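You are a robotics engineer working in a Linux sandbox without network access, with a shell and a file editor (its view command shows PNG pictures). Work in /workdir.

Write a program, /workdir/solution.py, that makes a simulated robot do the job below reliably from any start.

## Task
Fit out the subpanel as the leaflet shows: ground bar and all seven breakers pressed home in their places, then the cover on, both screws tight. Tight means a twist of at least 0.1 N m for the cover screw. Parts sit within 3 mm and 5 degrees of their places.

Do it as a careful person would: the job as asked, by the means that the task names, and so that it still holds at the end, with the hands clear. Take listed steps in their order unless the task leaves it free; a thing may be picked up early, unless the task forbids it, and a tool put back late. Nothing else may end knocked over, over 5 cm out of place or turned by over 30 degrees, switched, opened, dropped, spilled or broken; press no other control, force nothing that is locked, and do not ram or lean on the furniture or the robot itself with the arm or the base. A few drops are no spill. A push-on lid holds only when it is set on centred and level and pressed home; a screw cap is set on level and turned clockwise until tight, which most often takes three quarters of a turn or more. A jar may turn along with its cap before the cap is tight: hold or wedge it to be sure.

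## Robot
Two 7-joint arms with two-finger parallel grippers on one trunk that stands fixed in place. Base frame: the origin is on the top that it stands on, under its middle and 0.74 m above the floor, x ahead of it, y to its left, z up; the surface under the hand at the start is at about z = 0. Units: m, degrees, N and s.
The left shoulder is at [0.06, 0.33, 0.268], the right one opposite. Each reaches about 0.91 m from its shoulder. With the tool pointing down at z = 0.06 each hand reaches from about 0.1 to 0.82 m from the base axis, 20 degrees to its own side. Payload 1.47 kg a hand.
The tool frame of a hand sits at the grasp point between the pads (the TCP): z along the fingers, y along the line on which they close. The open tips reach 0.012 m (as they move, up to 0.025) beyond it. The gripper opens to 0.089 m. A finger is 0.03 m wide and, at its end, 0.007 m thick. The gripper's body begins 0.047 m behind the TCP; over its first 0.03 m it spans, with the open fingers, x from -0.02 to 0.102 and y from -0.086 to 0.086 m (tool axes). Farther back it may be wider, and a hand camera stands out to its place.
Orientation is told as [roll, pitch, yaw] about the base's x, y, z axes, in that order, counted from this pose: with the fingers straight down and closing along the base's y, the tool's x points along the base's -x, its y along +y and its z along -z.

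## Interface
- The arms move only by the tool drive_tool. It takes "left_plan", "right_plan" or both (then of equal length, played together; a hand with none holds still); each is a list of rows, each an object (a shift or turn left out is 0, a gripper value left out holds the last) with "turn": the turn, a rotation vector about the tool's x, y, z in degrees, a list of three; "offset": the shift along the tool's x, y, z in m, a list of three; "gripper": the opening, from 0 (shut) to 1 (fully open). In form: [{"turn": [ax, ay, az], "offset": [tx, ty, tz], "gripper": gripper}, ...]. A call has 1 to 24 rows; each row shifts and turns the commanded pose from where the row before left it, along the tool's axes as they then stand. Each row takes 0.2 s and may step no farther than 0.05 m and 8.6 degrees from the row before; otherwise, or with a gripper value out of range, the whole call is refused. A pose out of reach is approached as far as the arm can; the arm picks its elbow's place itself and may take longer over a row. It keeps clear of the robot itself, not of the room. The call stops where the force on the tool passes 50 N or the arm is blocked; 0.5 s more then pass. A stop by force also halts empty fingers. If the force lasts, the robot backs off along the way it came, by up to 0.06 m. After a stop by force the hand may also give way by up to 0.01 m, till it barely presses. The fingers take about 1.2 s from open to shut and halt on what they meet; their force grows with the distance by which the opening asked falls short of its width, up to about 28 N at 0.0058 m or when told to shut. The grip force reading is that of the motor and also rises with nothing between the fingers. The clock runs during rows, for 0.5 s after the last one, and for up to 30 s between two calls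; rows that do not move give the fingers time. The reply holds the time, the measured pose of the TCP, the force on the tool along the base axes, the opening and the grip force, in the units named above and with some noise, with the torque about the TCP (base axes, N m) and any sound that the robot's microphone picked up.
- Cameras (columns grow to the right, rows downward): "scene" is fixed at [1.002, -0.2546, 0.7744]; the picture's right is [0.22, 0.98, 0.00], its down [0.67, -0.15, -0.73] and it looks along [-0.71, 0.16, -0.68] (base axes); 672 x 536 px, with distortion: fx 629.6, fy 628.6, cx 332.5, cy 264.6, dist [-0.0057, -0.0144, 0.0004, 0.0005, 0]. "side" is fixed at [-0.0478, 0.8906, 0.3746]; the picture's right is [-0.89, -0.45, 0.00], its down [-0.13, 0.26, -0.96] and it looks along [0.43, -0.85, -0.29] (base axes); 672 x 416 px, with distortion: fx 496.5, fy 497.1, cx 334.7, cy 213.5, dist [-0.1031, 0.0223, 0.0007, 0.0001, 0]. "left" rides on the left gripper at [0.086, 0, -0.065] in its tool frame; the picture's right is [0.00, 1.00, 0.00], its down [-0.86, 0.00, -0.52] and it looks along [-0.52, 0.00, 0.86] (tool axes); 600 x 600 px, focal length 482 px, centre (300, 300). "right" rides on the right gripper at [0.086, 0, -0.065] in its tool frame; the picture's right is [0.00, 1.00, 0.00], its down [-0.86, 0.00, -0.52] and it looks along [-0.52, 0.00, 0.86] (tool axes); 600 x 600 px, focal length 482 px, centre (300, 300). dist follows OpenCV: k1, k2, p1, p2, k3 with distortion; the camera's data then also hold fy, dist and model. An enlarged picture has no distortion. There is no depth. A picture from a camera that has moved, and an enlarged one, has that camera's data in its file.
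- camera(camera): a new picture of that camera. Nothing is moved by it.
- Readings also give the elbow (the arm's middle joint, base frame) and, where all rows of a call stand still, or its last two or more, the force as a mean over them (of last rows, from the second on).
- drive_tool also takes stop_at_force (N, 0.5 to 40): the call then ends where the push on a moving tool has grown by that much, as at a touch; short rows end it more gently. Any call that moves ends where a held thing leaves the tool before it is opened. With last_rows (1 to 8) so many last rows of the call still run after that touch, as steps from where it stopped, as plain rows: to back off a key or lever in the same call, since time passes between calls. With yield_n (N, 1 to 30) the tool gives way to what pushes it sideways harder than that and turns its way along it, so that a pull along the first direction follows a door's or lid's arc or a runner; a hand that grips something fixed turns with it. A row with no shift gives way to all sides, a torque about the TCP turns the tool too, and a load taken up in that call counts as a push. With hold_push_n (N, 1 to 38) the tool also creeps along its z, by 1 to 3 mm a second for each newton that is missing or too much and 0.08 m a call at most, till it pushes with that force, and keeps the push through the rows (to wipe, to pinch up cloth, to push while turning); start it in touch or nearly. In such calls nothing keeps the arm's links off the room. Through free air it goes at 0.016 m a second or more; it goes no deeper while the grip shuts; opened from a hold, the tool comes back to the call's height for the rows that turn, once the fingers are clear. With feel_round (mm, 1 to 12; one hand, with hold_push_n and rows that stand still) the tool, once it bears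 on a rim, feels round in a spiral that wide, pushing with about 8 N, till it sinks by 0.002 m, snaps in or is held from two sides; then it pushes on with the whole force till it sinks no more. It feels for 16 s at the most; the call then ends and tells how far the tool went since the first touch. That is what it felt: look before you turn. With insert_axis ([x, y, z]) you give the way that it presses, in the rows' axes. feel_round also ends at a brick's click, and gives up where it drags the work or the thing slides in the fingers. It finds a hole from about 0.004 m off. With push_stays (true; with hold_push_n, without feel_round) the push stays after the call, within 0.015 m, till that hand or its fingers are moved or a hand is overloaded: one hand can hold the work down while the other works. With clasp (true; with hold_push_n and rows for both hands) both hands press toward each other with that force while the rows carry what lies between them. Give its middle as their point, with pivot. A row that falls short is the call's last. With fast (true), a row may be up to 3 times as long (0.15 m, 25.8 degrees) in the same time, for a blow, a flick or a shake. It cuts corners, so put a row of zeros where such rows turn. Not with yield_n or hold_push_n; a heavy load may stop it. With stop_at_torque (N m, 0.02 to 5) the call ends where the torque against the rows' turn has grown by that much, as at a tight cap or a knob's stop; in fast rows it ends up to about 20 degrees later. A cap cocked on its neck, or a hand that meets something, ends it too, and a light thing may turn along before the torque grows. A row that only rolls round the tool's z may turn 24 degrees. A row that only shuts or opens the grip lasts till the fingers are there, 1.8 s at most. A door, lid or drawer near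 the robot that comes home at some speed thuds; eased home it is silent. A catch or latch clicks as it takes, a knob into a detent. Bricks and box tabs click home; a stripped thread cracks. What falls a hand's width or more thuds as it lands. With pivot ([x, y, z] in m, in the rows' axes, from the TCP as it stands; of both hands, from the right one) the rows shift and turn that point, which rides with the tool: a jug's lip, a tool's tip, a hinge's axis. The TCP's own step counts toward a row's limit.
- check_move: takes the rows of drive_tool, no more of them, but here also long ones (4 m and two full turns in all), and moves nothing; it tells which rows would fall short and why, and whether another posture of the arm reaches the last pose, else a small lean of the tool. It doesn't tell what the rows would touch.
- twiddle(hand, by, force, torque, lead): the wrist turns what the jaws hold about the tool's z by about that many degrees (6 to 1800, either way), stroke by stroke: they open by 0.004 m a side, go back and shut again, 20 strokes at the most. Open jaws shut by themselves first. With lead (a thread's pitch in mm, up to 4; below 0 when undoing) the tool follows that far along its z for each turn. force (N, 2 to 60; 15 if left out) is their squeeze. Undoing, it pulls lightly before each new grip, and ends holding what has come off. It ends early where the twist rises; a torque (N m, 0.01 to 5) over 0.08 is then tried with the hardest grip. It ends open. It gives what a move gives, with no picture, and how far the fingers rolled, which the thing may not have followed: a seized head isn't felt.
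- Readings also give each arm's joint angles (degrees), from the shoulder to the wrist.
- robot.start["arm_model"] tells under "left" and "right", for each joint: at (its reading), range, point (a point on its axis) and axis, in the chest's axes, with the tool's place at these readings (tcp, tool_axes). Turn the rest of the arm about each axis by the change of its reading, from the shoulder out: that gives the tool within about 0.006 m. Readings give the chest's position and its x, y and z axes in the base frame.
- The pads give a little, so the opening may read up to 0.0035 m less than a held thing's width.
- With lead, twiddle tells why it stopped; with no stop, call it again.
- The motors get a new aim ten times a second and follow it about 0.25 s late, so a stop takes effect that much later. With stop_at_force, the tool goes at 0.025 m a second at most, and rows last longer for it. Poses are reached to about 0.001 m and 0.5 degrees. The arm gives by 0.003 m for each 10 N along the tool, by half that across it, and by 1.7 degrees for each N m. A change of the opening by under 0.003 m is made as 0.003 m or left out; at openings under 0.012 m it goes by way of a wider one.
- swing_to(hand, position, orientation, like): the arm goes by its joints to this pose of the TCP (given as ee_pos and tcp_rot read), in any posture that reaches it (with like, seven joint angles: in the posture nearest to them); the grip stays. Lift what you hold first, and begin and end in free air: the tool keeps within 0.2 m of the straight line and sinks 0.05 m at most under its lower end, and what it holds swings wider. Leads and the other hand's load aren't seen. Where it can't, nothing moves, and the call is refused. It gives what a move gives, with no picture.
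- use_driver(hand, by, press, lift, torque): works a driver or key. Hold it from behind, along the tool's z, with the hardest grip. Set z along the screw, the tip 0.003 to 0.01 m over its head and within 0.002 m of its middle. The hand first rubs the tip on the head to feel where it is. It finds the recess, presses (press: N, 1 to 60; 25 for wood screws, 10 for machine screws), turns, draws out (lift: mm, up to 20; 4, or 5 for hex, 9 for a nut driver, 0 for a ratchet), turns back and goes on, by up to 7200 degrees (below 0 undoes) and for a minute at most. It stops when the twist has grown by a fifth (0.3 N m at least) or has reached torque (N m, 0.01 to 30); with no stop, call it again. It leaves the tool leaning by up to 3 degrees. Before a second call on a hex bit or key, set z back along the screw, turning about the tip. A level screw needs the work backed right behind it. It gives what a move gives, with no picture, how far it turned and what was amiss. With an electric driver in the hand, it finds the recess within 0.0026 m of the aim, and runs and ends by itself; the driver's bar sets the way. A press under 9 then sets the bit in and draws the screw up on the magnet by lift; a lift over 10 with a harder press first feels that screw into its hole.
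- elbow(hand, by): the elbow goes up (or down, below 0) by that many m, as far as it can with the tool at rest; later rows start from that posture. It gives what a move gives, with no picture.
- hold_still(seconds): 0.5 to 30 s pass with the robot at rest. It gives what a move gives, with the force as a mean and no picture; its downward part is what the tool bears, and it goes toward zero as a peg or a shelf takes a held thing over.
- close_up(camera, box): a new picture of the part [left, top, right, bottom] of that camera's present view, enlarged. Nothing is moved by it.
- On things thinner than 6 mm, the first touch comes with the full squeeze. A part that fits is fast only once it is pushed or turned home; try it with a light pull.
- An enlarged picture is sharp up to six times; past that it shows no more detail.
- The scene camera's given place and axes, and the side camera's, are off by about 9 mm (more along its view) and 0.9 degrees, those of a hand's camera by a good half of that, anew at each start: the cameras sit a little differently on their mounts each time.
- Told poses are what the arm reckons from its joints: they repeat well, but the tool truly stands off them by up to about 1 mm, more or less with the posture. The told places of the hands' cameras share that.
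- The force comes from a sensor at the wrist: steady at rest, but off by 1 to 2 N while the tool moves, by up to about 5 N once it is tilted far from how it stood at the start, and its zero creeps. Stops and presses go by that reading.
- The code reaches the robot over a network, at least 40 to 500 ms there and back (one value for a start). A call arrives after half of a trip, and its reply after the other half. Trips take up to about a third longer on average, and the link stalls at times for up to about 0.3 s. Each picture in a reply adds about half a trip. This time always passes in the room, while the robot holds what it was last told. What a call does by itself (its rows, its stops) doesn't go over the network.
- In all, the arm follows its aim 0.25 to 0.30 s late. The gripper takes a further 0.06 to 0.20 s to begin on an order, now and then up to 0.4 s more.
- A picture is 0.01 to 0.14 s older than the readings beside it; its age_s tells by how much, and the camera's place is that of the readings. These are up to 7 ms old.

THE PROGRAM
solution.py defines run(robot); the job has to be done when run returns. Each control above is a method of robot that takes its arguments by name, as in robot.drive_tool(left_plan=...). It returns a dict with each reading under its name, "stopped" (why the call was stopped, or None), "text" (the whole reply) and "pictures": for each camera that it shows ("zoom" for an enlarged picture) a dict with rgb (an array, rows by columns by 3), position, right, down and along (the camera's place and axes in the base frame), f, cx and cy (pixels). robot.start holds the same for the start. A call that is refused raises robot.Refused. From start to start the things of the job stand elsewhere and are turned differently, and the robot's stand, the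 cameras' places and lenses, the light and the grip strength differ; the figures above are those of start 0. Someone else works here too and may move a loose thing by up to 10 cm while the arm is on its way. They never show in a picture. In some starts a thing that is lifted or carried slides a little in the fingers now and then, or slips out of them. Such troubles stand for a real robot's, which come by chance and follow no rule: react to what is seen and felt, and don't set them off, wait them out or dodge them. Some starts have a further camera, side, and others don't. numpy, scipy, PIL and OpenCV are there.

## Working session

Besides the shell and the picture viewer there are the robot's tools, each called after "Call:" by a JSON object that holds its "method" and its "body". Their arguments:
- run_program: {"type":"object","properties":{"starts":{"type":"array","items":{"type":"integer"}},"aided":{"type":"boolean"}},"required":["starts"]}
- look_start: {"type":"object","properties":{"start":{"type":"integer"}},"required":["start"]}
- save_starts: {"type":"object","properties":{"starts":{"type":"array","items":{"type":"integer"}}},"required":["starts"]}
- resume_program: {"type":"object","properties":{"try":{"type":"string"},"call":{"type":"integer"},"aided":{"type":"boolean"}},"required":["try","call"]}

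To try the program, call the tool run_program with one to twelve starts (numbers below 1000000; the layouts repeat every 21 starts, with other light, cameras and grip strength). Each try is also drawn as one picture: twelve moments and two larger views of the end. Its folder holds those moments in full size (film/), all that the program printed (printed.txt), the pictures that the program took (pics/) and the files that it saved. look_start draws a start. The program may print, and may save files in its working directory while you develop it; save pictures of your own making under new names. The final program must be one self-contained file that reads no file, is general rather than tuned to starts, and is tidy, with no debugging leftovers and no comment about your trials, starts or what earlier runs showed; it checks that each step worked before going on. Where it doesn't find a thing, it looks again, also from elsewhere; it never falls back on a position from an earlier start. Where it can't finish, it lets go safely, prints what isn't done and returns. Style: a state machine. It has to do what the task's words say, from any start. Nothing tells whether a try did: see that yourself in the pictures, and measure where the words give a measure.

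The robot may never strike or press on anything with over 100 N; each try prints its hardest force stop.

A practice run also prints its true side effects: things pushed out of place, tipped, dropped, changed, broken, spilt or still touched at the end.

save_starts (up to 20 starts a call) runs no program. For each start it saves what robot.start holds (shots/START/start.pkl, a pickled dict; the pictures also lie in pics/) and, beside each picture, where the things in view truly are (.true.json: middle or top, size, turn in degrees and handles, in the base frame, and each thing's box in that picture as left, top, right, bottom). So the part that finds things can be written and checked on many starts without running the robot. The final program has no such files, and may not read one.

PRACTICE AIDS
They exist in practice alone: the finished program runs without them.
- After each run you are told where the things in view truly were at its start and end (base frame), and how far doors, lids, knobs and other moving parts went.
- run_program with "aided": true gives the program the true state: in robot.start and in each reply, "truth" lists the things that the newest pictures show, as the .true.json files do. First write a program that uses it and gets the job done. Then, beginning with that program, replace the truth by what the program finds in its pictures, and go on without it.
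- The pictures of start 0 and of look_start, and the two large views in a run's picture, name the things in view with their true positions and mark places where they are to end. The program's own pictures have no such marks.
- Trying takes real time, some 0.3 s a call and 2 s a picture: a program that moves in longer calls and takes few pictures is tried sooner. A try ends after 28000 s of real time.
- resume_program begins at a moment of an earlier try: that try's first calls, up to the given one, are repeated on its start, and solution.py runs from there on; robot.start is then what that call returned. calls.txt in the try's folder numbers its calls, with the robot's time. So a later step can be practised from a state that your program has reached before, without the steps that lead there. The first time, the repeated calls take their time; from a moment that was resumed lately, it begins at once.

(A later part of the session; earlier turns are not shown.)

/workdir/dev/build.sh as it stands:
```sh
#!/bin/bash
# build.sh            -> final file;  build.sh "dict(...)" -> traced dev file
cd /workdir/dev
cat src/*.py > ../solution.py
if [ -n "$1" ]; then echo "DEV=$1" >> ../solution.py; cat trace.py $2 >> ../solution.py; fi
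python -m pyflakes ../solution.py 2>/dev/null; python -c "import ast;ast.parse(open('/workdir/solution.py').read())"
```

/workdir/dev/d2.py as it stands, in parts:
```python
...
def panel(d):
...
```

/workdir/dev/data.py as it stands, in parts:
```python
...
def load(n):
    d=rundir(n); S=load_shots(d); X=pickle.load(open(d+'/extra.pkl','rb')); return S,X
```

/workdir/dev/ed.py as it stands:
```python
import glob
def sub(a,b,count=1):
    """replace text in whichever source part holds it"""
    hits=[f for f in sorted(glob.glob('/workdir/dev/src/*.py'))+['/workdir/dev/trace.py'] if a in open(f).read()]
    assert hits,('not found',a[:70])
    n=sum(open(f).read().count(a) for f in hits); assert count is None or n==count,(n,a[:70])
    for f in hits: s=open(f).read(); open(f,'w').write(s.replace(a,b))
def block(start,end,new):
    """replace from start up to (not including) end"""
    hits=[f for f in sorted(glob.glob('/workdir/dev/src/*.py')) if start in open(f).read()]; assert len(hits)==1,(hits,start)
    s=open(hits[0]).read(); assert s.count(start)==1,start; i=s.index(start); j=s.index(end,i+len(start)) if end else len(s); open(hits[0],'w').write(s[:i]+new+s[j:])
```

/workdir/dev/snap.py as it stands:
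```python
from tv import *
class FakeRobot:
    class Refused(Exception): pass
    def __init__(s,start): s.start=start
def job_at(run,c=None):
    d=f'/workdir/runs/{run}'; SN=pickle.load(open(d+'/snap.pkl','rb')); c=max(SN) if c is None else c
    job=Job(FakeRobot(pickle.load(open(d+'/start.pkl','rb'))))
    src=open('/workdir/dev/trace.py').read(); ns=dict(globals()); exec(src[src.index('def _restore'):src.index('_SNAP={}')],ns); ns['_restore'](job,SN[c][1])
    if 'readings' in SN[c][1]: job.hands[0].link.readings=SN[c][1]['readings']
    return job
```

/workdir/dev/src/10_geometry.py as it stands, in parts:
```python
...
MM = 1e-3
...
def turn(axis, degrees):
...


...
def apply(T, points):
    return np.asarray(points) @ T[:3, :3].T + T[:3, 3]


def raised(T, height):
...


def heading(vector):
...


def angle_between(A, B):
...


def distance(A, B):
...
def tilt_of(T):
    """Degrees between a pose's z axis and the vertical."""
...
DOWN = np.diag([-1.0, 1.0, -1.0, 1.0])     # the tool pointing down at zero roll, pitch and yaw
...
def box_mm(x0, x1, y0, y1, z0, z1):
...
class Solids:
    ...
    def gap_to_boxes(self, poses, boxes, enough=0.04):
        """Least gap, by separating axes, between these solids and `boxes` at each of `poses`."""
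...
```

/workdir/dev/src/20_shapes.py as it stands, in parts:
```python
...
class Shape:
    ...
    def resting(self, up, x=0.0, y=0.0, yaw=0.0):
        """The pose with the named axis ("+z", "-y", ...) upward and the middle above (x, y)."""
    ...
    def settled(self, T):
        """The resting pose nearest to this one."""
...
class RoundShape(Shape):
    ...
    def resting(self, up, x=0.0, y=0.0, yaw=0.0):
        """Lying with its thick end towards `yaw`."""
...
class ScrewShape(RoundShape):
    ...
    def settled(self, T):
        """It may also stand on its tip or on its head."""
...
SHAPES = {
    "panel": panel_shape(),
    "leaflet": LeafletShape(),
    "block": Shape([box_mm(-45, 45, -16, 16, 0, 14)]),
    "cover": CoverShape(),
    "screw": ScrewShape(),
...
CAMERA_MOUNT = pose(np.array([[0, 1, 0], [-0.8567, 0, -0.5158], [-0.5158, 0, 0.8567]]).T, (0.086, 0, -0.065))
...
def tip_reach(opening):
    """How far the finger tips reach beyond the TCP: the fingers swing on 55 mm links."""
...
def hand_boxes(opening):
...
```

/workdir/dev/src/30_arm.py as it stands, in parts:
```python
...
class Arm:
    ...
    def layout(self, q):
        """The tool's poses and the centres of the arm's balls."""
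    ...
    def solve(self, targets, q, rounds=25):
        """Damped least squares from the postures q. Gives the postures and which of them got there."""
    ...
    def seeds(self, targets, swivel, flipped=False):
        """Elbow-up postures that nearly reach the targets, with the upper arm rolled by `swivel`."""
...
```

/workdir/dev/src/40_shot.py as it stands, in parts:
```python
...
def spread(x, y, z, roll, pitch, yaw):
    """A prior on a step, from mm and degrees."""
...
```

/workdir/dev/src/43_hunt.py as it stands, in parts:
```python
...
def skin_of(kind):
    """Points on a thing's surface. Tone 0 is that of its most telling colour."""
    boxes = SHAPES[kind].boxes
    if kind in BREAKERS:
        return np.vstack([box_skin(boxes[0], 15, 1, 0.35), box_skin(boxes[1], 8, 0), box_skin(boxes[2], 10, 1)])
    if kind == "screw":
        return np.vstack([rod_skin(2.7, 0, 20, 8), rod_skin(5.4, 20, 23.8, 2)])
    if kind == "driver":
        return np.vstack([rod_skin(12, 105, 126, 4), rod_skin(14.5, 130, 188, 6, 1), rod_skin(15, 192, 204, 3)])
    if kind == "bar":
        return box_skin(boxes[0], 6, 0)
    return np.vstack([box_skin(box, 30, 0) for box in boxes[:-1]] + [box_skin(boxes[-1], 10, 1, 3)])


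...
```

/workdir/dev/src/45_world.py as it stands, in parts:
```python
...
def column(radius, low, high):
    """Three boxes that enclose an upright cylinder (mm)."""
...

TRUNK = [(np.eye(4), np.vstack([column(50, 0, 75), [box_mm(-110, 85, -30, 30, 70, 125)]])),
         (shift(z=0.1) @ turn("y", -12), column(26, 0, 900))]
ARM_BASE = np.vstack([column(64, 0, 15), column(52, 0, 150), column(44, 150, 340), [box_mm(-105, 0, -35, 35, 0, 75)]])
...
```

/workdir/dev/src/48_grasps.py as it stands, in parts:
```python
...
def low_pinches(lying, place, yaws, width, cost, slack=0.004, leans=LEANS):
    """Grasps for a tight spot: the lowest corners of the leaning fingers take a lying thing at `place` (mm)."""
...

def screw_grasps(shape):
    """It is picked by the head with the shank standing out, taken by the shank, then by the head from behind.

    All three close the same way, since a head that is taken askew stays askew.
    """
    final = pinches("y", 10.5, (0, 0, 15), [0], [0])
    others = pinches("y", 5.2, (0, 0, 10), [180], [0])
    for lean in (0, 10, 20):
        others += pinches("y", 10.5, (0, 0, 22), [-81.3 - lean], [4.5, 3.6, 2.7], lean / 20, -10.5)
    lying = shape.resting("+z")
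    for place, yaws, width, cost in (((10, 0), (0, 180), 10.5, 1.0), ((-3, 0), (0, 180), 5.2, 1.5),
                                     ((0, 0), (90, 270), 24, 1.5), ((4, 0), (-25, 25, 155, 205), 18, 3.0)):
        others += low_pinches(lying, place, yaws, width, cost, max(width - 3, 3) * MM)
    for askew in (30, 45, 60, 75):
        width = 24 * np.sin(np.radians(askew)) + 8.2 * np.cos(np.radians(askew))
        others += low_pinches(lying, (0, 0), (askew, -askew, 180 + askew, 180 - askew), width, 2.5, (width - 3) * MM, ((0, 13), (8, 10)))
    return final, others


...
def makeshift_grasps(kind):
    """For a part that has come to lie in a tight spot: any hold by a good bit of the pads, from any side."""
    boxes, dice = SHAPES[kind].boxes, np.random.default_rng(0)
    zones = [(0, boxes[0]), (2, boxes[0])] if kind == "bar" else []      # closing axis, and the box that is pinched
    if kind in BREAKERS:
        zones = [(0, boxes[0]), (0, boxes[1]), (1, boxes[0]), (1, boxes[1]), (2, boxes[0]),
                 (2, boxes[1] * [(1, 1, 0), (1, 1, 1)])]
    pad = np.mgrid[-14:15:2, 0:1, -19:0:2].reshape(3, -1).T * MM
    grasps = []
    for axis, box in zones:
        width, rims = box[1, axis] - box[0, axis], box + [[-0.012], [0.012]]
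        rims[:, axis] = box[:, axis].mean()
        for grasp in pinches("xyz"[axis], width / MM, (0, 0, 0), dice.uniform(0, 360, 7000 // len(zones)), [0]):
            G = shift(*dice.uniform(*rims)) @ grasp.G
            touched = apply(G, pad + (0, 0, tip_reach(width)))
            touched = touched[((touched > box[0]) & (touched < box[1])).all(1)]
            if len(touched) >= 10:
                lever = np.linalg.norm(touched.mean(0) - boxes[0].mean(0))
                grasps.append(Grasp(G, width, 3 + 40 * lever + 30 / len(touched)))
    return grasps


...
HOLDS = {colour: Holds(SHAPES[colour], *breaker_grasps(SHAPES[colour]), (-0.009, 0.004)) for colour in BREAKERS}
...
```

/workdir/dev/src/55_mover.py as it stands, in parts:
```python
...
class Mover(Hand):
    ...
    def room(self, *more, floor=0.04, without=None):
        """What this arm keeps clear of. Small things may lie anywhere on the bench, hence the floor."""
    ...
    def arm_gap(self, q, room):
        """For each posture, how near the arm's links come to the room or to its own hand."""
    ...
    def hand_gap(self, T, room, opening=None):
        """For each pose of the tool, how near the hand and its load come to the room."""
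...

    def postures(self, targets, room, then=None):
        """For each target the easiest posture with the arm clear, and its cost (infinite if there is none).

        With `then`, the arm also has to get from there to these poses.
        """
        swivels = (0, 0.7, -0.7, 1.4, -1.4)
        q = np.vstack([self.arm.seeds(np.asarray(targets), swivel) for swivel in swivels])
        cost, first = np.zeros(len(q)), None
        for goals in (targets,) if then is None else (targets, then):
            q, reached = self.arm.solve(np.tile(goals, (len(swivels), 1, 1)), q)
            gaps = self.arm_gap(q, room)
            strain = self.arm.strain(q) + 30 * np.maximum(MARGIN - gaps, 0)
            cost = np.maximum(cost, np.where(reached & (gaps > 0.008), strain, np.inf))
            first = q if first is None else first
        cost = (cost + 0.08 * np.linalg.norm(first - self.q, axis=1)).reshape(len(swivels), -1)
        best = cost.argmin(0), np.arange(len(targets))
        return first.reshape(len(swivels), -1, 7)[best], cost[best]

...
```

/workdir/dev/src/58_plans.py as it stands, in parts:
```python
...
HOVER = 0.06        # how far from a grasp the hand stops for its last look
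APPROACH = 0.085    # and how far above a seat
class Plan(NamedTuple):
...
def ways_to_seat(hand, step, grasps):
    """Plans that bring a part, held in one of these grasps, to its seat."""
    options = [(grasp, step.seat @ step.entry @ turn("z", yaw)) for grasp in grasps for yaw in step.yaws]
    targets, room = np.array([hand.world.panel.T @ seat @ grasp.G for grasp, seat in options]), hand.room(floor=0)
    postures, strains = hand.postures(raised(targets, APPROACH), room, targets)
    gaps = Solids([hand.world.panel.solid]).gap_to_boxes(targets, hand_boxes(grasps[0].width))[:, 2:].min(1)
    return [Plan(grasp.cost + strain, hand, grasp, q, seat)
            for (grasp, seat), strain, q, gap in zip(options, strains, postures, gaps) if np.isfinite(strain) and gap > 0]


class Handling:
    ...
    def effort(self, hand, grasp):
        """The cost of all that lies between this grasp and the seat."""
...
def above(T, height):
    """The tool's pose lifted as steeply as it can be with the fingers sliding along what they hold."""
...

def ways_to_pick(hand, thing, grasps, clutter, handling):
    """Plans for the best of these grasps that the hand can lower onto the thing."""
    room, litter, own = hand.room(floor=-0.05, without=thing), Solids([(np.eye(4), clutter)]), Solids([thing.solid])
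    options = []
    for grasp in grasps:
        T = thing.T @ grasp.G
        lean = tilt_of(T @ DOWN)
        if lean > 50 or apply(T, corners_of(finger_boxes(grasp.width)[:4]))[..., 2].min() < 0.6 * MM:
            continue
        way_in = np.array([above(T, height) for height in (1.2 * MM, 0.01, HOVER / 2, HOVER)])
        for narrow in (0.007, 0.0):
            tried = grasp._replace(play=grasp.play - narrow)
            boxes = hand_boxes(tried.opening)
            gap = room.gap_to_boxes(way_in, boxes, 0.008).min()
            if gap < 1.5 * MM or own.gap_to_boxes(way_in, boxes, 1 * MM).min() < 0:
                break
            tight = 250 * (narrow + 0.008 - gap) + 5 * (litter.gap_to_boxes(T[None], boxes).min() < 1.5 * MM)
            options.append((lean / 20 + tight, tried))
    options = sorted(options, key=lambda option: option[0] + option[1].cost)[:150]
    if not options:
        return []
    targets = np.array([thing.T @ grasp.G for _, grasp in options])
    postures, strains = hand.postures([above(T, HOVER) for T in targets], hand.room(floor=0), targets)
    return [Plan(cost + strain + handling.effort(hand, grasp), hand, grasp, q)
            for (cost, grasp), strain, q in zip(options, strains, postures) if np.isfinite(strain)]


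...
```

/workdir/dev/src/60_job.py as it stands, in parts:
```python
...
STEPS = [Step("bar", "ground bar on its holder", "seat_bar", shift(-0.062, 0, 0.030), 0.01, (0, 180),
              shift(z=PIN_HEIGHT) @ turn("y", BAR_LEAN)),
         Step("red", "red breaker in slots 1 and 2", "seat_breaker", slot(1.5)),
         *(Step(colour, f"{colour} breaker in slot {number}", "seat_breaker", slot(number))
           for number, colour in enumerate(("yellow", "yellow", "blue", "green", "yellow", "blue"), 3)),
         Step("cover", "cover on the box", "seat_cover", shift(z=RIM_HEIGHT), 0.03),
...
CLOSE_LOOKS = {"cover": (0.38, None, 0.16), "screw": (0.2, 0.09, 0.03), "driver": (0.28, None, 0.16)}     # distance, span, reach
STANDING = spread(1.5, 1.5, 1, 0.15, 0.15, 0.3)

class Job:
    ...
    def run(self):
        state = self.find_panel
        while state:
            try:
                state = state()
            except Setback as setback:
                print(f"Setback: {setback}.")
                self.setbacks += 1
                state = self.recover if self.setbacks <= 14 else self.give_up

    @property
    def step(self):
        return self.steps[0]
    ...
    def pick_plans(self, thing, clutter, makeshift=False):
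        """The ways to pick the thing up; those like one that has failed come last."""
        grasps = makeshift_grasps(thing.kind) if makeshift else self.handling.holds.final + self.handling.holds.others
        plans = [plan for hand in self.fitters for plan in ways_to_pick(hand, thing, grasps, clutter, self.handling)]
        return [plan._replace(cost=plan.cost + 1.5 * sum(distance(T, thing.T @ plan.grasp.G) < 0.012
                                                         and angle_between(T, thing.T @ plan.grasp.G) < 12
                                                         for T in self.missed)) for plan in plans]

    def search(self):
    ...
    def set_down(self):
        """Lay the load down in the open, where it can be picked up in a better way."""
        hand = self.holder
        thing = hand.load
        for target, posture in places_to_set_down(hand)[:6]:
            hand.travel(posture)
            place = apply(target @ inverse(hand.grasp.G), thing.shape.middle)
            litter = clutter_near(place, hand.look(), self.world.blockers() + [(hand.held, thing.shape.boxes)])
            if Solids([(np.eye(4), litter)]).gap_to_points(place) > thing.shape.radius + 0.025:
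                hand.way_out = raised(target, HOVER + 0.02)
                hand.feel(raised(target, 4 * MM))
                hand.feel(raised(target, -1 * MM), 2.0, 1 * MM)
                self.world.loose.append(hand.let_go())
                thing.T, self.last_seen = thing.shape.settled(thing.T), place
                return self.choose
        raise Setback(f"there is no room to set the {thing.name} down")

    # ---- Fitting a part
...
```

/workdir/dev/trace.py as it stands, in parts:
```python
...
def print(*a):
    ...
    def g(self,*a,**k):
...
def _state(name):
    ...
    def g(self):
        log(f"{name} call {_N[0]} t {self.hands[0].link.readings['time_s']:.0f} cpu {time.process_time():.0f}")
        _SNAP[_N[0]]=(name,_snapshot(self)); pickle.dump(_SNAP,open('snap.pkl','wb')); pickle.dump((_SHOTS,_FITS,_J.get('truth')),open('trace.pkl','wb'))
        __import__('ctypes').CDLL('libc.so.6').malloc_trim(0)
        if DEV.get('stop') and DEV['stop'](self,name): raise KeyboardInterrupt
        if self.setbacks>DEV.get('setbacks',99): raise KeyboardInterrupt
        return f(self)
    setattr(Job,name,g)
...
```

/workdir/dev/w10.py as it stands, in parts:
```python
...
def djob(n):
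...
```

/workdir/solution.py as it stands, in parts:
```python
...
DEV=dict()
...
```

```bash
cd /workdir/dev; grep -n "def hand_boxes" -A16 src/20_shapes.py; grep -n "def finger_boxes" -A22 src/20_shapes.py; cat > a2.py <<'E'
from w10 import *
for n in (16,1,19,13,0,2,4):
  job,th=djob(n)
  for step in STEPS[11:]:
    for hand in job.fitters:
        P=ways_to_seat(hand,step,HOLDS['driver'].final)
        if not P: print(n,step.goal,hand.name,'none'); continue
        p=min(P,key=lambda p:p.cost); T=job.world.panel.T@p.seat@p.grasp.G
        q=hand.arm.solve(T[None],p.posture[None])[0][0]; Q=np.tile(q,(13,1)); Q[:,6]=np.radians(np.arange(-150,151,25))
        print(n,step.goal,hand.name,round(p.cost,1),np.degrees(q).round(),(hand.arm_gap(Q,hand.room(floor=0))*1000).round(),(hand.hand_gap(hand.arm.layout(Q)[0],hand.room(floor=0),.032)*1000).round().min())
E
python a2.py
```

```text
313:def hand_boxes(opening):
314-    return np.vstack([finger_boxes(opening), HAND_BODY])
315-
316-
299:def finger_boxes(opening):
300-    """Pairs of boxes, from the tips back to the knuckles."""
301-    w, tip = opening / 2 / MM, tip_reach(opening) / MM
302-    right = [box_mm(-15, 15, w, w + 7, tip - 7.5, tip), box_mm(-15, 15, w, w + 14, tip - 42, tip - 7.5),
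303-             box_mm(-16, 16, w, w + 23, tip - 50, tip - 42), box_mm(-16, 16, w - 5, w + 33, tip - 58, tip - 50),
304-             box_mm(-17, 17, 10, w + 45, -95, tip - 58)]
305-    return np.array([side for box in right for side in (box, box[::-1] * (0, -1, 0) + box * (1, 0, 1))])
306-
307-
308-HAND_BODY = np.array([box_mm(-26, 26, -48, 48, -77, -47), box_mm(-38, 38, -52, 52, -155, -77),
309-                      box_mm(-56, -20, -20, 20, -118, -70), box_mm(68, 104, -17, 17, -92, -52),
310-                      box_mm(30, 75, -6, 6, -128, -80), box_mm(-46, 46, -56, 56, -215, -155)])
311-
312-
313-def hand_boxes(opening):
314-    return np.vstack([finger_boxes(opening), HAND_BODY])
315-
316-
16 near screw tight left 3.3 [-12. -68.   0. 160.  -0.  88.  33.] [31. 43. 27. 28. 49. 66. 69. 66. 49. 28. 27. 43. 31.] 24.0
16 near screw tight right none
16 far screw tight left 0.2 [ 35. -20.   0. 134.  -0.  66.  35.] [127. 127. 127. 127. 127. 127. 127. 127. 127. 127. 127. 127. 127.] 40.0
16 far screw tight right 0.1 [ 56.  13.  -0.  98.   0.  69. -79.] [117. 117. 117. 117. 117. 117. 117. 117. 117. 117. 117. 117. 117.] 40.0
1 near screw tight left 0.4 [ -9. -54.  -0. 155.   0.  79.  36.] [ 75.  88.  75.  76.  94. 107. 107. 107.  94.  76.  76.  88.  75.] 40.0
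1 near screw tight right none
1 far screw tight left 0.2 [ 31. -11.   0. 126.   0.  65.  31.] [131. 131. 131. 131. 131. 131. 131. 131. 131. 131. 131. 131. 131.] 40.0
1 far screw tight right 0.1 [ 52.  19.  -0.  90.   0.  71. -83.] [114. 114. 114. 114. 114. 114. 114. 114. 114. 114. 114. 114. 114.] 40.0
19 near screw tight left 0.3 [ 17. -53.   0. 155.   0.  78.  62.] [ 81.  95.  82.  83. 100. 109. 109. 109. 100.  83.  82.  95.  81.] 40.0
19 near screw tight right 0.7 [ 70.  34.  -0.  68.  -0.  79. -65.] [77. 77. 77. 77. 77. 77. 77. 77. 77. 77. 77. 77. 77.] 8.0
19 far screw tight left 0.2 [ 42.   0.   0. 114.  -0.  66.  42.] [126. 126. 126. 126. 126. 126. 126. 126. 126. 126. 126. 126. 126.] 40.0
19 far screw tight right 0.1 [ 44.   4.  -0. 109.  -0.  67. -91.] [122. 122. 122. 122. 122. 122. 122. 122. 122. 122. 122. 122. 122.] 40.0
13 near screw tight left 0.2 [ 37. -41.  -0. 149.  -0.  72.  37.] [114. 114. 114. 114. 114. 114. 114. 114. 114. 114. 114. 114. 114.] 40.0
13 near screw tight right 0.1 [ 66.  13.  -0.  98.  -0.  69. -69.] [107. 107. 107. 107. 107. 107. 107. 107. 107. 107. 107. 107. 107.] 35.0
13 far screw tight left 0.3 [50. 14. -0. 97.  0. 69. 50.] [116. 116. 116. 116. 116. 116. 116. 116. 116. 116. 116. 116. 116.] 40.0
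13 far screw tight right 0.1 [ 35.  -8.  -0. 123.  -0.  65. -55.] [130. 130. 130. 130. 130. 130. 130. 130. 130. 130. 130. 130. 130.] 40.0
0 near screw tight left 0.2 [ 51. -25.   0. 139.   0.  67. -39.] [121. 121. 121. 121. 121. 121. 121. 121. 121. 121. 121. 121. 121.] 40.0
0 near screw tight right 0.2 [ 61.  -4.  -0. 119.   0.  65. -74.] [129. 129. 129. 129. 129. 129. 129. 129. 129. 129. 129. 129. 129.] 40.0
0 far screw tight left 0.4 [ 56.  31.   0.  71.  -0.  78. -34.] [114. 114. 114. 114. 114. 114. 114. 114. 114. 114. 114. 114. 114.] 40.0
0 far screw tight right 0.2 [ 22. -17.  -0. 132.   0.  66. -68.] [128. 128. 128. 128. 128. 128. 128. 128. 128. 128. 128. 128. 128.] 40.0
2 near screw tight left 0.1 [-32. -45.   0. 151.   0.  74.  58.] [108. 114. 111. 111. 114. 114. 114. 114. 114. 111. 111. 114. 108.] 40.0
2 far screw tight left 0.2 [ 18. -20.   0. 134.   0.  66.  18.] [127. 127. 127. 127. 127. 127. 127. 127. 127. 127. 127. 127. 127.] 40.0
4 near screw tight left 0.1 [-47. -30.   0. 142.   0.  68.  43.] [118. 118. 118. 118. 118. 118. 118. 118. 118. 118. 118. 118. 118.] 40.0
4 far screw tight left 0.2 [  2. -23.   0. 137.   0.  66.  47.] [124. 124. 124. 124. 124. 124. 124. 124. 124. 124. 124. 124. 124.] 40.0
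```

```bash
cd /workdir/dev; cat > e19.py <<'E'
from ed import *
# --- loop guard
sub('''        while state:
            try:
                state = state()
            except Setback as setback:
                print(f"Setback: {setback}.")
                self.setbacks += 1
                state = self.recover if self.setbacks <= 14 else self.give_up
''','''        while state:
            if self.setbacks > MOST_SETBACKS or self.link.readings["time_s"] > MOST_SECONDS:
                state = self.give_up
            try:
                state = state()
            except Setback as setback:
                print(f"Setback: {setback}.")
                self.setbacks += 1
                state = self.recover
''')
sub('''STANDING = spread(''','''MOST_SETBACKS, MOST_SECONDS = 16, 6000      # in one step, and in all
STANDING = spread(''')
sub('''                thing.T, self.last_seen = thing.shape.settled(thing.T), place
                return self.choose
''','''                thing.T, self.last_seen = thing.shape.settled(thing.T), place
                self.resume, self.setbacks = self.choose, self.setbacks + 1
                return self.choose
''')
# --- flipped wrist where nothing else reaches a seat
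sub('''    def postures(self, targets, room, then=None):''','''    def postures(self, targets, room, then=None, flipped=False):''')
sub('''        With `then`, the arm also has to get from there to these poses.
''','''        With `then`, the arm also has to get from there to these poses. A `flipped` wrist reaches nearer to the shoulder.
''')
sub('''self.arm.seeds(np.asarray(targets), swivel) for''','''self.arm.seeds(np.asarray(targets), swivel, flipped) for''')
sub('''    postures, strains = hand.postures(raised(targets, APPROACH), room, targets)
    gaps = Solids''','''    postures, strains = hand.postures(raised(targets, APPROACH), room, targets)
    if np.isinf(strains).all():
        postures, strains = hand.postures(raised(targets, APPROACH), room, targets, flipped=True)
    gaps = Solids''')
# --- rounder foot
sub('''TRUNK = [(np.eye(4), np.vstack([column(50, 0, 75), [box_mm(-110, 85, -30, 30, 70, 125)]])),
''','''TRUNK = [*((turn("z", angle), [box_mm(-55, 55, -15, 15, 0, 48)]) for angle in range(0, 180, 30)),
         (np.eye(4), np.vstack([column(42, 48, 75), [box_mm(-110, 85, -30, 30, 70, 125)]])),
''')
sub('''        if self.setbacks>DEV.get('setbacks',99): raise KeyboardInterrupt
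''','''        if self.setbacks>DEV.get('setbacks',99) or self.link.readings['time_s']>DEV.get('seconds',3600): raise KeyboardInterrupt
''')
E
python e19.py; ./build.sh; cat lib.py | head -20; python z5.py | head -20; python z9.py
```

```text
"""dev loader: execs the source parts into one namespace"""
import glob,os,sys,pickle
sys.path.insert(0,'/workdir/dev')
for _f in sorted(glob.glob('/workdir/dev/src/*.py')):
    exec(compile(open(_f).read(),_f,'exec'))
from mont import mont
LEAFLET_LEAN=29.8
np.set_printoptions(suppress=True,linewidth=200,precision=2)
class FakeHand:
    def __init__(s,name): s.name=name; s.mount=CAMERA_MOUNT.copy()
def overlay(shot,items,scale=1.5,gamma=0.8,crop=None):
    im=cv2.resize((255*(shot.rgb[:,:,::-1]/255.)**gamma).astype(np.uint8),None,fx=scale,fy=scale,interpolation=cv2.INTER_CUBIC)
    for k,(shape,T) in enumerate(items):
        X=apply(T,shape.marks_from(apply(inverse(T),shot.camera[:3,3]))[:,:3]); ok=shot.sees(X,Solids([(T,shape.boxes)]),0)
        for u in shot.project(X[ok]): cv2.circle(im,tuple((u*scale*16-8).astype(int).tolist()),18,[(255,0,255),(255,255,0),(0,0,255)][k%3],-1,cv2.LINE_AA,4)
    return im
def wire(im,shot,T,boxes,scale=1.5,col=(0,255,0)):
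    for b in boxes:
        u=shot.project(apply(T,corners_of(b)))*scale
        for i,j in itertools.combinations(range(8),2):
near screw in its hole [ 0.3   0.24 -0.  ]
near screw in its hole left 16 [np.float64(2.4), np.float64(2.4), np.float64(2.4), np.float64(2.4)] [ 51. -39. -41. 154. 152. -60.  77.]
near screw in its hole right 0 [] 
    0 0 [ True] [  76.   65.   -0.   41.   -0.   74. -103.] [1.] [-0.03]
    0 0.7 [ True] [ 64.  70.  38.  39. -37.  79. -93.] [1.4] [-0.01]
    0 -0.7 [ True] [  89.   70.  -38.   39.   36.   79. -114.] [1.4] [-0.04]
    0 1.4 [ True] [ 58.  78.  68.  37. -65.  87. -88.] [2.] [-0.01]
    0.04 0 [ True] [  76.   65.   -0.   34.   -0.   81. -103.] [1.8] [-0.03]
    0.04 0.7 [ True] [ 66.  69.  38.  32. -35.  85. -95.] [inf] [-0.01]
    0.04 -0.7 [ True] [  87.   69.  -38.   32.   35.   85. -112.] [inf] [-0.04]
    0.04 1.4 [ True] [ 62.  75.  66.  30. -62.  91. -91.] [inf] [-0.01]
    0.085 0 [False] [  76.   72.    0.   13.   -0.   94. -103.] [inf] [-0.02]
    0.085 0.7 [False] [  76.   69.    5.   19.   -5.   92. -103.] [inf] [-0.02]
    0.085 -0.7 [False] [  79.   63.   -9.   31.    8.   86. -106.] [inf] [-0.02]
    0.085 1.4 [False] [ 67.  66.  37.  31. -33.  89. -95.] [inf] [-0.01]
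far screw in its hole left 16 [np.float64(0.2), np.float64(0.2), np.float64(0.2), np.float64(0.2)] [ 35. -14.   0. 143.  -0.  51.  80.]
far screw in its hole right 16 [np.float64(0.2), np.float64(0.2), np.float64(0.2), np.float64(0.2)] [ 56.  17.  -0. 107.  -0.  57.  11.]
near screw tight left 16 [np.float64(3.3), np.float64(3.3), np.float64(3.4), np.float64(3.4)] [-12. -62.   0. 144.   0.  98.  33.]
near screw tight right 0 [] 
    0 0 [False] [  76.   63.    0.   18.   -0.   99. -103.] [inf] [0.03]
[0.02 0.08 0.  ] -66.68073256713181
l w5 lean0 cam113 gap -1[15] strain 1.5 [ 100.  -16.   -0.  174.    0.   21. -146.] [ True] 15
l w5 lean44 cam-67 gap 1[0] strain inf [ 130.  -17.  -14.  181. -112.   39.  156.] [ True] 4
l w5 lean44 cam113 gap 1[1] strain 3.6 [ 130.  -17.  -14.  181. -112.   39.  -24.] [ True] 4
l w18 lean0 cam88 gap -3[12] strain 1.6 [  98.  -15.    0.  174.    0.   21. -173.] [ True] 13
l w18 lean15 cam88 gap -4[1] strain 3.4 [  89.  -16.    1.  181.  -26.   -1. -155.] [False] 8
l w18 lean44 cam-92 gap -2[0] strain inf [ 106.  -19.   -8.  181. -165.   27.  170.] [False] -22
l w18 lean44 cam88 gap -2[1] strain inf [ 106.  -19.   -8.  181. -165.   27.  -10.] [ True] -22
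l w19 lean8 cam83 gap -2[12] strain 1.8 [  99.  -17.   -0.  178.   -2.   10. -177.] [ True] 16
l w23 lean8 cam68 gap -4[12] strain 1.8 [ 99. -16.   1. 178.  10.  11. 159.] [ True] 17
r w5 lean0 cam113 gap -1[15] strain inf [ 96.  13.   0. 139.  -0.  28. -17.] [ True] -36
r w18 lean0 cam88 gap -3[12] strain inf [ 95.  12.   0. 140.  -0.  27.   7.] [ True] -31
r w18 lean15 cam88 gap -4[1] strain 0.8 [ 94.  18.   0. 129.   2.  48.   5.] [ True] -10
r w19 lean8 cam83 gap -2[12] strain inf [ 95.  15.   0. 135.   3.  39.   9.] [ True] -24
r w23 lean8 cam68 gap -4[12] strain 1.1 [ 94.  14.   0. 135.   6.  38.  21.] [ True] -21
```

```bash
cd /workdir/dev; cat > e20.py <<'E'
from ed import *
sub('''    for askew in (30, 45, 60, 75):
        width = 24 * np.sin(np.radians(askew)) + 8.2 * np.cos(np.radians(askew))
        others += low_pinches(lying, (0, 0), (askew, -askew, 180 + askew, 180 - askew), width, 2.5, (width - 3) * MM, ((0, 13), (8, 10)))
    return final, others
''','''    return final, others + scoops((30, 45, 60, 75), ((0, 13), (8, 10)), 2.5)
''')
sub('''def screw_grasps(shape):''','''def scoops(angles, leans, cost):
    """Grasps askew round the whole screw, which comes to lie between the fingers as it will. They only serve to move it."""
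    grasps, lying = [], SHAPES["screw"].resting("+z")
    for askew in angles:
        width = max(24 * np.sin(np.radians(askew)) + 8.2 * np.cos(np.radians(askew)), 11)
        grasps += low_pinches(lying, (0, 0), (askew, -askew, 180 + askew, 180 - askew), width, cost, (width - 3) * MM, leans)
    return grasps


def screw_grasps(shape):''')
sub('''    boxes, dice = SHAPES[kind].boxes, np.random.default_rng(0)
    zones''','''    if kind == "screw":
        return scoops((0, 10, 20, 30, 45, 60, 75, 85), ((0, 20), (4, 13), (4, 20), (8, 13), (8, 19), (13, 9), (13, 13), (20, 6)), 3.0)
    boxes, dice = SHAPES[kind].boxes, np.random.default_rng(0)
    zones''')
sub('''        return [plan._replace(cost=plan.cost + 1.5 * sum(distance(T, thing.T @ plan.grasp.G) < 0.012
                                                         and angle_between(T, thing.T @ plan.grasp.G) < 12
                                                         for T in self.missed)) for plan in plans]
''','''        failures = [sum(distance(T, thing.T @ plan.grasp.G) < 0.012 and angle_between(T, thing.T @ plan.grasp.G) < 12
                        for T in self.missed) for plan in plans]
        return [plan._replace(cost=plan.cost + 1.5 * count ** 2) for plan, count in zip(plans, failures)]
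''')
E
python e20.py; cat > a3.py <<'E'
from snap import *
job=job_at('042_start87',618); th=job.target; job.missed=[]; print(th.middle,heading(th.T[:3,2]))
for mk in (False,True):
  P=sorted(job.pick_plans(th,[],mk),key=lambda p:p.cost); print(len(P))
  for p in P[:8]:
    T=th.T@p.grasp.G; q=p.hand.arm.solve(T[None],p.posture[None])[0]
    print(p.hand.name,round(p.cost,1),f'w{p.grasp.width*1000:.0f} play{p.grasp.play*1000:.0f} lean{tilt_of(T@DOWN):.0f} cam{heading(T[:3,0]):.0f}',(T[:3,3]*1000).round(),np.degrees(q[0]).round(),(p.hand.room(floor=-.05,without=th).gap_to_boxes(T[None],hand_boxes(p.grasp.opening),.03)*1000).round().min(),(p.hand.arm_gap(q,p.hand.room(floor=0))*1000).round())
E
python a3.py
```

```text
[0.02 0.08 0.  ] -66.68073256713181
0
50
right 12.3 w23 play14 lean13 cam68 [23. 81. 29.] [ 38.  31.  56. 128. -27.  49.  44.] 8.0 [26.]
right 12.4 w19 play14 lean13 cam83 [22. 81. 29.] [ 39.  32.  56. 127. -30.  52.  33.] 8.0 [20.]
right 12.6 w19 play14 lean8 cam83 [22. 85. 28.] [ 39.  28.  55. 131. -32.  45.  34.] 7.0 [11.]
right 13.1 w23 play14 lean8 cam68 [24. 85. 28.] [ 38.  28.  55. 132. -29.  43.  46.] 5.0 [16.]
right 13.2 w25 play14 lean13 cam53 [24. 81. 29.] [ 36.  30.  56. 131. -23.  45.  55.] 4.0 [30.]
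right 13.3 w16 play14 lean13 cam93 [21. 82. 29.] [ 41.  32.  56. 127. -33.  53.  26.] 5.0 [16.]
right 13.3 w23 play14 lean13 cam68 [22. 78. 29.] [ 37.  30.  56. 129. -26.  49.  44.] 4.0 [23.]
left 13.3 w16 play14 lean8 cam93 [21. 85. 28.] [ 135.  -23.  -54.  175.  -61.   21. -127.] 8.0 [30.]
```

```bash
cd /workdir/dev; cat > a4.py <<'E'
import json,glob,numpy as np,collections
rows=collections.defaultdict(list)
for n in range(21):
    seen={}
    for f in glob.glob(f'/workdir/shots/{n}/pics/*.true.json'):
        d=json.load(open(f)); L=d if isinstance(d,list) else d.get('things') or next(v for v in d.values() if isinstance(v,list))
        for t in L:
            c=t.get('centre') or t.get('middle') or t.get('top')
            seen[(t['name'],tuple(np.round(c,3)))]=t
    pan=[k[1] for k in seen if 'panel' in k[0] and 'leaflet' not in k[0]]
    if not pan: print(n,'no panel',{k[0] for k in seen}); continue
    for (name,c),t in seen.items(): rows[name].append((n,c[0]-pan[0][0]+.345,c[1]-pan[0][1],c[2],t.get('size')))
for name,R in rows.items():
    A=np.array([r[1:4] for r in R]); print(f'{name[:30]:30s}',len(R),'x',A[:,0].min().round(3),A[:,0].max().round(3),'dy',A[:,1].min().round(3),A[:,1].max().round(3),'z',A[:,2].max().round(3),R[0][4])
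E
python a4.py; grep -n "def sees" -A16 src/40_shot.py
```

```text
2 no panel {'blue handwheel', 'cover screw', 'ground bar', 'yellow breaker', 'bonnet nut', 'steel cover', 'red handwheel', 'green breaker', 'red double breaker', 'blue breaker'}
4 no panel {'blue handwheel', 'cover screw', 'ground bar', 'yellow breaker', 'bonnet nut', 'steel cover', 'red handwheel', 'green breaker', 'red double breaker', 'blue breaker'}
5 no panel {'blue handwheel', 'cover screw', 'ground bar', 'yellow breaker', 'bonnet nut', 'steel cover', 'red handwheel', 'green breaker', 'red double breaker', 'blue breaker'}
6 no panel {'subpanel leaflet', 'blue handwheel', 'cover screw', 'ground bar', 'yellow breaker', 'steel cover', 'red handwheel', 'green breaker', 'red double breaker', 'blue breaker'}
8 no panel {'subpanel leaflet', 'blue handwheel', 'cover screw', 'ground bar', 'yellow breaker', 'steel cover', 'red handwheel', 'green breaker', 'red double breaker', 'blue breaker'}
9 no panel {'subpanel leaflet', 'blue handwheel', 'cover screw', 'ground bar', 'rubber mallet', 'yellow breaker', 'steel cover', 'red handwheel', 'green breaker', 'red double breaker', 'blue breaker'}
12 no panel {'subpanel leaflet', 'charger plug', 'cover screw', 'ground bar', 'yellow breaker', 'screw block', 'steel cover', 'green breaker', 'red double breaker', 'blue breaker'}
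15 no panel {'blue handwheel', 'cover screw', 'ground bar', 'yellow breaker', 'bonnet nut', 'steel cover', 'red handwheel', 'green breaker', 'red double breaker', 'blue breaker'}
17 no panel {'blue handwheel', 'cover screw', 'ground bar', 'yellow breaker', 'bonnet nut', 'steel cover', 'red handwheel', 'green breaker', 'red double breaker', 'blue breaker'}
18 no panel {'blue handwheel', 'cover screw', 'ground bar', 'yellow breaker', 'bonnet nut', 'screw block', 'steel cover', 'red handwheel', 'green breaker', 'red double breaker', 'blue breaker'}
20 no panel {'subpanel leaflet', 'blue handwheel', 'cover screw', 'ground bar', 'yellow breaker', 'steel cover', 'red handwheel', 'rubber mallet', 'green breaker', 'red double breaker', 'blue breaker'}
steel cover                    10 x 0.405 0.566 dy -0.275 -0.186 z 0.011 [0.278, 0.172, 0.022]
red double breaker             10 x 0.229 0.753 dy 0.05 0.431 z 0.027 [0.053, 0.074, 0.07]
yellow breaker                 30 x 0.154 0.766 dy 0.041 0.552 z 0.035 [0.025, 0.074, 0.07]
blue breaker                   20 x 0.227 0.749 dy 0.023 0.538 z 0.013 [0.025, 0.074, 0.07]
green breaker                  10 x 0.216 0.613 dy 0.043 0.495 z 0.013 [0.025, 0.074, 0.07]
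ground bar                     10 x 0.335 0.712 dy 0.318 0.523 z 0.008 [0.11, 0.012, 0.016]
cover screw                    20 x 0.151 0.649 dy -0.086 0.451 z 0.004 [0.011, 0.011, 0.024]
subpanel leaflet               10 x 0.722 0.787 dy 0.03 0.141 z 0.133 [0.42, 0.193, 0.265]
subpanel screwdriver           10 x 0.345 0.345 dy 0.0 0.0 z 0.015 [0.204, 0.034, 0.031]
screw block                    8 x 0.33 0.375 dy 0.169 0.215 z 0.007 [0.09, 0.032, 0.014]
red handwheel                  2 x 0.516 0.519 dy -0.38 -0.336 z 0.01 [0.036, 0.036, 0.02]
blue handwheel                 4 x 0.446 0.589 dy -0.38 -0.336 z 0.01 [0.036, 0.036, 0.02]
70:    def sees(self, points, blockers=None, border=4.0):
71-        eye = self.camera[:3, 3]
72-        seen = self.inside(self.project(points), border) & ~self.robot.hide(points, eye)
73-        return seen if blockers is None else seen & ~blockers.hide(points, eye)
74-
75-
76-def sample(image, pixels):
77-    """Bilinear samples of an image at an array of pixel positions (rows by columns by 2)."""
78-    grid = (pixels - 0.5).astype(np.float32)
79-    return cv2.remap(image, grid[..., 0], grid[..., 1], cv2.INTER_LINEAR, borderMode=cv2.BORDER_REPLICATE)
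80-
81-
82-class Edges:
83-    """The picture edges found near the visible marks of a shape at pose T.
84-
85-    For each mark: `point` in the base frame, `miss` in pixels, and `slope`, by which the miss
86-    shrinks when the point moves.
```

```bash
cd /workdir/dev; cat > a4.py <<'E'
import json,glob,numpy as np,collections
DY={**dict.fromkeys((0,3,7,11,12,14),0),10:.1,13:.1,19:.2,1:.3,16:.3,20:.3,**dict.fromkeys((2,6,8,9),.4),**dict.fromkeys((4,5,15,17,18),.5)}
rows=collections.defaultdict(list)
for n in range(21):
    seen={}
    for f in glob.glob(f'/workdir/shots/{n}/pics/*.true.json'):
        d=json.load(open(f)); L=d if isinstance(d,list) else d.get('things') or next(v for v in d.values() if isinstance(v,list))
        for t in L:
            c=t.get('centre') or t.get('middle') or t.get('top')
            seen[(t['name'],tuple(np.round(c,3)))]=t
    for (name,c),t in seen.items(): rows[name].append((n,c[0]+(.05 if n==16 else 0),c[1]-(-.06+DY[n]),c[2],t.get('size')))
for name,R in rows.items():
    A=np.array([r[1:4] for r in R]); print(f'{name[:30]:30s}',len(R),'x',A[:,0].min().round(3),A[:,0].max().round(3),'dy',np.sort(A[:,1])[:3].round(3),A[:,1].max().round(3),'z',A[:,2].max().round(3),R[0][4])
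E
python a4.py; python - <<'E'
import pickle,numpy as np
DR=pickle.load(open('/workdir/dev/dr.pkl','rb'))
DY={**dict.fromkeys((0,3,7,11,12,14),0),10:.1,13:.1,19:.2,1:.3,16:.3,20:.3,**dict.fromkeys((2,6,8,9),.4),**dict.fromkeys((4,5,15,17,18),.5)}
print([(n,round(DR[n][0]['centre'][0],3),round(DR[n][0]['centre'][1]+.06-DY[n],3),round(DR[n][0]['yaw'])) for n in range(21)])
E
```

```text
steel cover                    21 x 0.213 0.436 dy [-0.34  -0.338 -0.332] -0.284 z 0.011 [0.278, 0.172, 0.022]
red double breaker             21 x 0.102 0.644 dy [-0.047  0.085  0.146] 0.41 z 0.027 [0.053, 0.074, 0.07]
yellow breaker                 63 x 0.032 0.644 dy [-0.046 -0.004  0.143] 0.44 z 0.035 [0.025, 0.074, 0.07]
blue breaker                   42 x 0.025 0.582 dy [-0.043 -0.005  0.019] 0.441 z 0.035 [0.025, 0.074, 0.07]
green breaker                  21 x 0.068 0.601 dy [-0.018 -0.012  0.037] 0.436 z 0.013 [0.025, 0.074, 0.07]
ground bar                     21 x 0.205 0.576 dy [0.051 0.094 0.174] 0.432 z 0.008 [0.11, 0.012, 0.016]
cover screw                    40 x 0.021 0.526 dy [-0.183 -0.133 -0.003] 0.41 z 0.004 [0.011, 0.011, 0.024]
subpanel leaflet               15 x 0.585 0.624 dy [-0.084 -0.073 -0.011] 0.025 z 0.133 [0.42, 0.193, 0.265]
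subpanel screwdriver           10 x 0.178 0.223 dy [-0.141 -0.097 -0.087] -0.041 z 0.015 [0.204, 0.034, 0.031]
screw block                    10 x 0.208 0.208 dy [0.128 0.128 0.128] 0.128 z 0.007 [0.09, 0.032, 0.014]
red handwheel                  17 x 0.24 0.38 dy [-0.477 -0.477 -0.477] -0.477 z 0.01 [0.036, 0.036, 0.02]
blue handwheel                 23 x 0.31 0.45 dy [-0.477 -0.477 -0.477] -0.477 z 0.01 [0.036, 0.036, 0.02]
bonnet nut                     10 x 0.38 0.45 dy [-0.547 -0.547 -0.547] -0.547 z 0.008 [0.036, 0.036, 0.015]
rubber mallet                  2 x 0.81 0.81 dy [-0.46 -0.46] -0.46 z 0.169 [0.319, 0.101, 0.058]
charger plug                   1 x 0.935 0.935 dy [0.097] 0.097 z 0.209 [0.028, 0.051, 0.03]
[(0, 0.215, -0.066, -76), (1, 0.206, -0.097, -60), (2, 0.217, -0.051, -94), (3, 0.215, -0.042, -96), (4, 0.172, -0.092, -99), (5, 0.211, -0.062, -89), (6, 0.201, -0.043, -98), (7, 0.218, -0.055, -94), (8, 0.174, -0.091, -94), (9, 0.206, -0.058, -86), (10, 0.22, -0.086, -87), (11, 0.223, -0.059, -89), (12, 0.164, -0.075, -107), (13, 0.195, -0.076, -90), (14, 0.215, -0.087, -84), (15, 0.22, -0.074, -88), (16, 0.159, -0.141, -83), (17, 0.147, 0.011, -92), (18, 0.176, -0.044, -111), (19, 0.178, -0.041, -102), (20, 0.16, -0.044, -90)]
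```

```bash
cd /workdir/dev; cat > e21.py <<'E'
from ed import *
sub('''    def postures(self, targets, room, then=None, flipped=False):''','''    def postures(self, targets, room, then=None, flipped=False):''')
sub('''    postures, strains = hand.postures([above(T, HOVER) for T in targets], hand.room(floor=0), targets)
    return [Plan(cost + strain + handling.effort(hand, grasp), hand, grasp, q)
            for (cost, grasp), strain, q in zip(options, strains, postures) if np.isfinite(strain)]
''','''    postures, strains = hand.postures([above(T, HOVER) for T in targets], hand.room(floor=0), targets, flipped)
    return [Plan(cost + strain + handling.effort(hand, grasp), hand, grasp, q)
            for (cost, grasp), strain, q in zip(options, strains, postures) if np.isfinite(strain)]
''')
sub('def ways_to_pick(hand, thing, grasps, clutter, handling):','def ways_to_pick(hand, thing, grasps, clutter, handling, flipped=False):')
E
python e21.py; cat > a5.py <<'E'
from w10 import *
def ang(g):
    c=(g.G@CAMERA_MOUNT)[:3,3]; return np.degrees(np.arccos(abs((np.array((0,0,.15))-c)[2])/np.linalg.norm(np.array((0,0,.15))-c)))
for n in range(21):
    job,th=djob(n); out=[]
    for h in job.fitters:
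      for fl in (False,True):
        P=sorted(ways_to_pick(h,th,HOLDS['driver'].others,[],job.handling,fl),key=lambda p:p.cost)
        out.append(f"{h.name[0]}{'F' if fl else ' '} "+(f"{P[0].cost:4.1f} z{(apply(P[0].grasp.G,(0,0,tip_reach(.032)))*1000).round()[2]:.0f} lean{tilt_of(th.T@P[0].grasp.G@DOWN):.0f} v{ang(P[0].grasp):.0f}" if P else '-'))
    print(n,(th.middle*1000).round()[:2],' | '.join(out),flush=True)
E
python a5.py
```

```text
0 [ 215. -126.] l   2.8 z139 lean9 v44 | lF  6.3 z175 lean9 v33 | r   3.4 z139 lean9 v45 | rF  5.0 z139 lean9 v44
1 [206. 143.] l   5.7 z177 lean17 v42 | lF  5.7 z175 lean0 v55 | r   3.2 z138 lean9 v43 | rF  5.3 z140 lean17 v31
2 [217. 289.] l  11.1 z73 lean29 v14 | lF  8.7 z175 lean22 v76
3 [ 215. -102.] l   3.5 z140 lean22 v31 | lF  5.3 z139 lean16 v45 | r   3.7 z139 lean16 v45 | rF  5.3 z140 lean22 v60
4 [172. 348.] l   6.2 z176 lean30 v12 | lF  5.9 z175 lean0 v57
5 [211. 378.] l   6.1 z176 lean32 v12 | lF  6.1 z175 lean9 v57
6 [201. 297.] l   8.5 z176 lean30 v12 | lF  7.3 z175 lean22 v76
7 [ 218. -115.] l   3.6 z139 lean16 v44 | lF  5.6 z139 lean16 v45 | r   3.9 z139 lean16 v45 | rF  5.7 z139 lean16 v44
8 [174. 249.] l   8.4 z73 lean29 v14 | lF  8.0 z177 lean17 v47
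9 [206. 282.] l   8.7 z188 lean43 v73 | lF  7.1 z176 lean0 v59
10 [220. -46.] l   3.5 z139 lean16 v44 | lF  5.2 z139 lean16 v45 | r   3.6 z139 lean16 v45 | rF  5.3 z139 lean16 v44
11 [ 223. -119.] l   3.7 z139 lean16 v44 | lF  6.0 z139 lean16 v45 | r   4.1 z139 lean16 v45 | rF  5.7 z139 lean16 v44
12 [ 164. -135.] l   2.0 z138 lean0 v43 | lF  4.2 z138 lean0 v43 | r   2.6 z138 lean0 v43 | rF  4.4 z138 lean0 v43
13 [195. -36.] l   2.3 z139 lean0 v44 | lF  4.5 z138 lean9 v43 | r   2.3 z139 lean0 v45 | rF  4.6 z138 lean9 v43
14 [ 215. -147.] l   2.9 z139 lean9 v44 | lF  6.6 z175 lean9 v33 | r   3.7 z139 lean9 v45 | rF  5.1 z139 lean9 v44
15 [220. 366.] l   6.6 z176 lean32 v12 | lF  7.3 z175 lean22 v76
16 [159.  99.] l   5.8 z177 lean17 v42 | lF  6.5 z175 lean9 v33 | r   6.9 z139 lean16 v44 | rF  8.6 z140 lean22 v31
17 [147. 451.] l   4.8 z175 lean15 v21 | lF  5.5 z175 lean0 v55
18 [176. 396.] l   5.6 z175 lean22 v21 | lF  6.2 z175 lean9 v33
19 [178.  99.] l   3.9 z140 lean15 v31 | lF  4.9 z138 lean9 v43 | r   2.4 z139 lean0 v45 | rF  4.8 z139 lean0 v44
20 [160. 196.] l   6.6 z177 lean22 v42 | lF  7.2 z177 lean17 v42 | r   4.9 z139 lean32 v75 | rF  5.8 z139 lean29 v20
```

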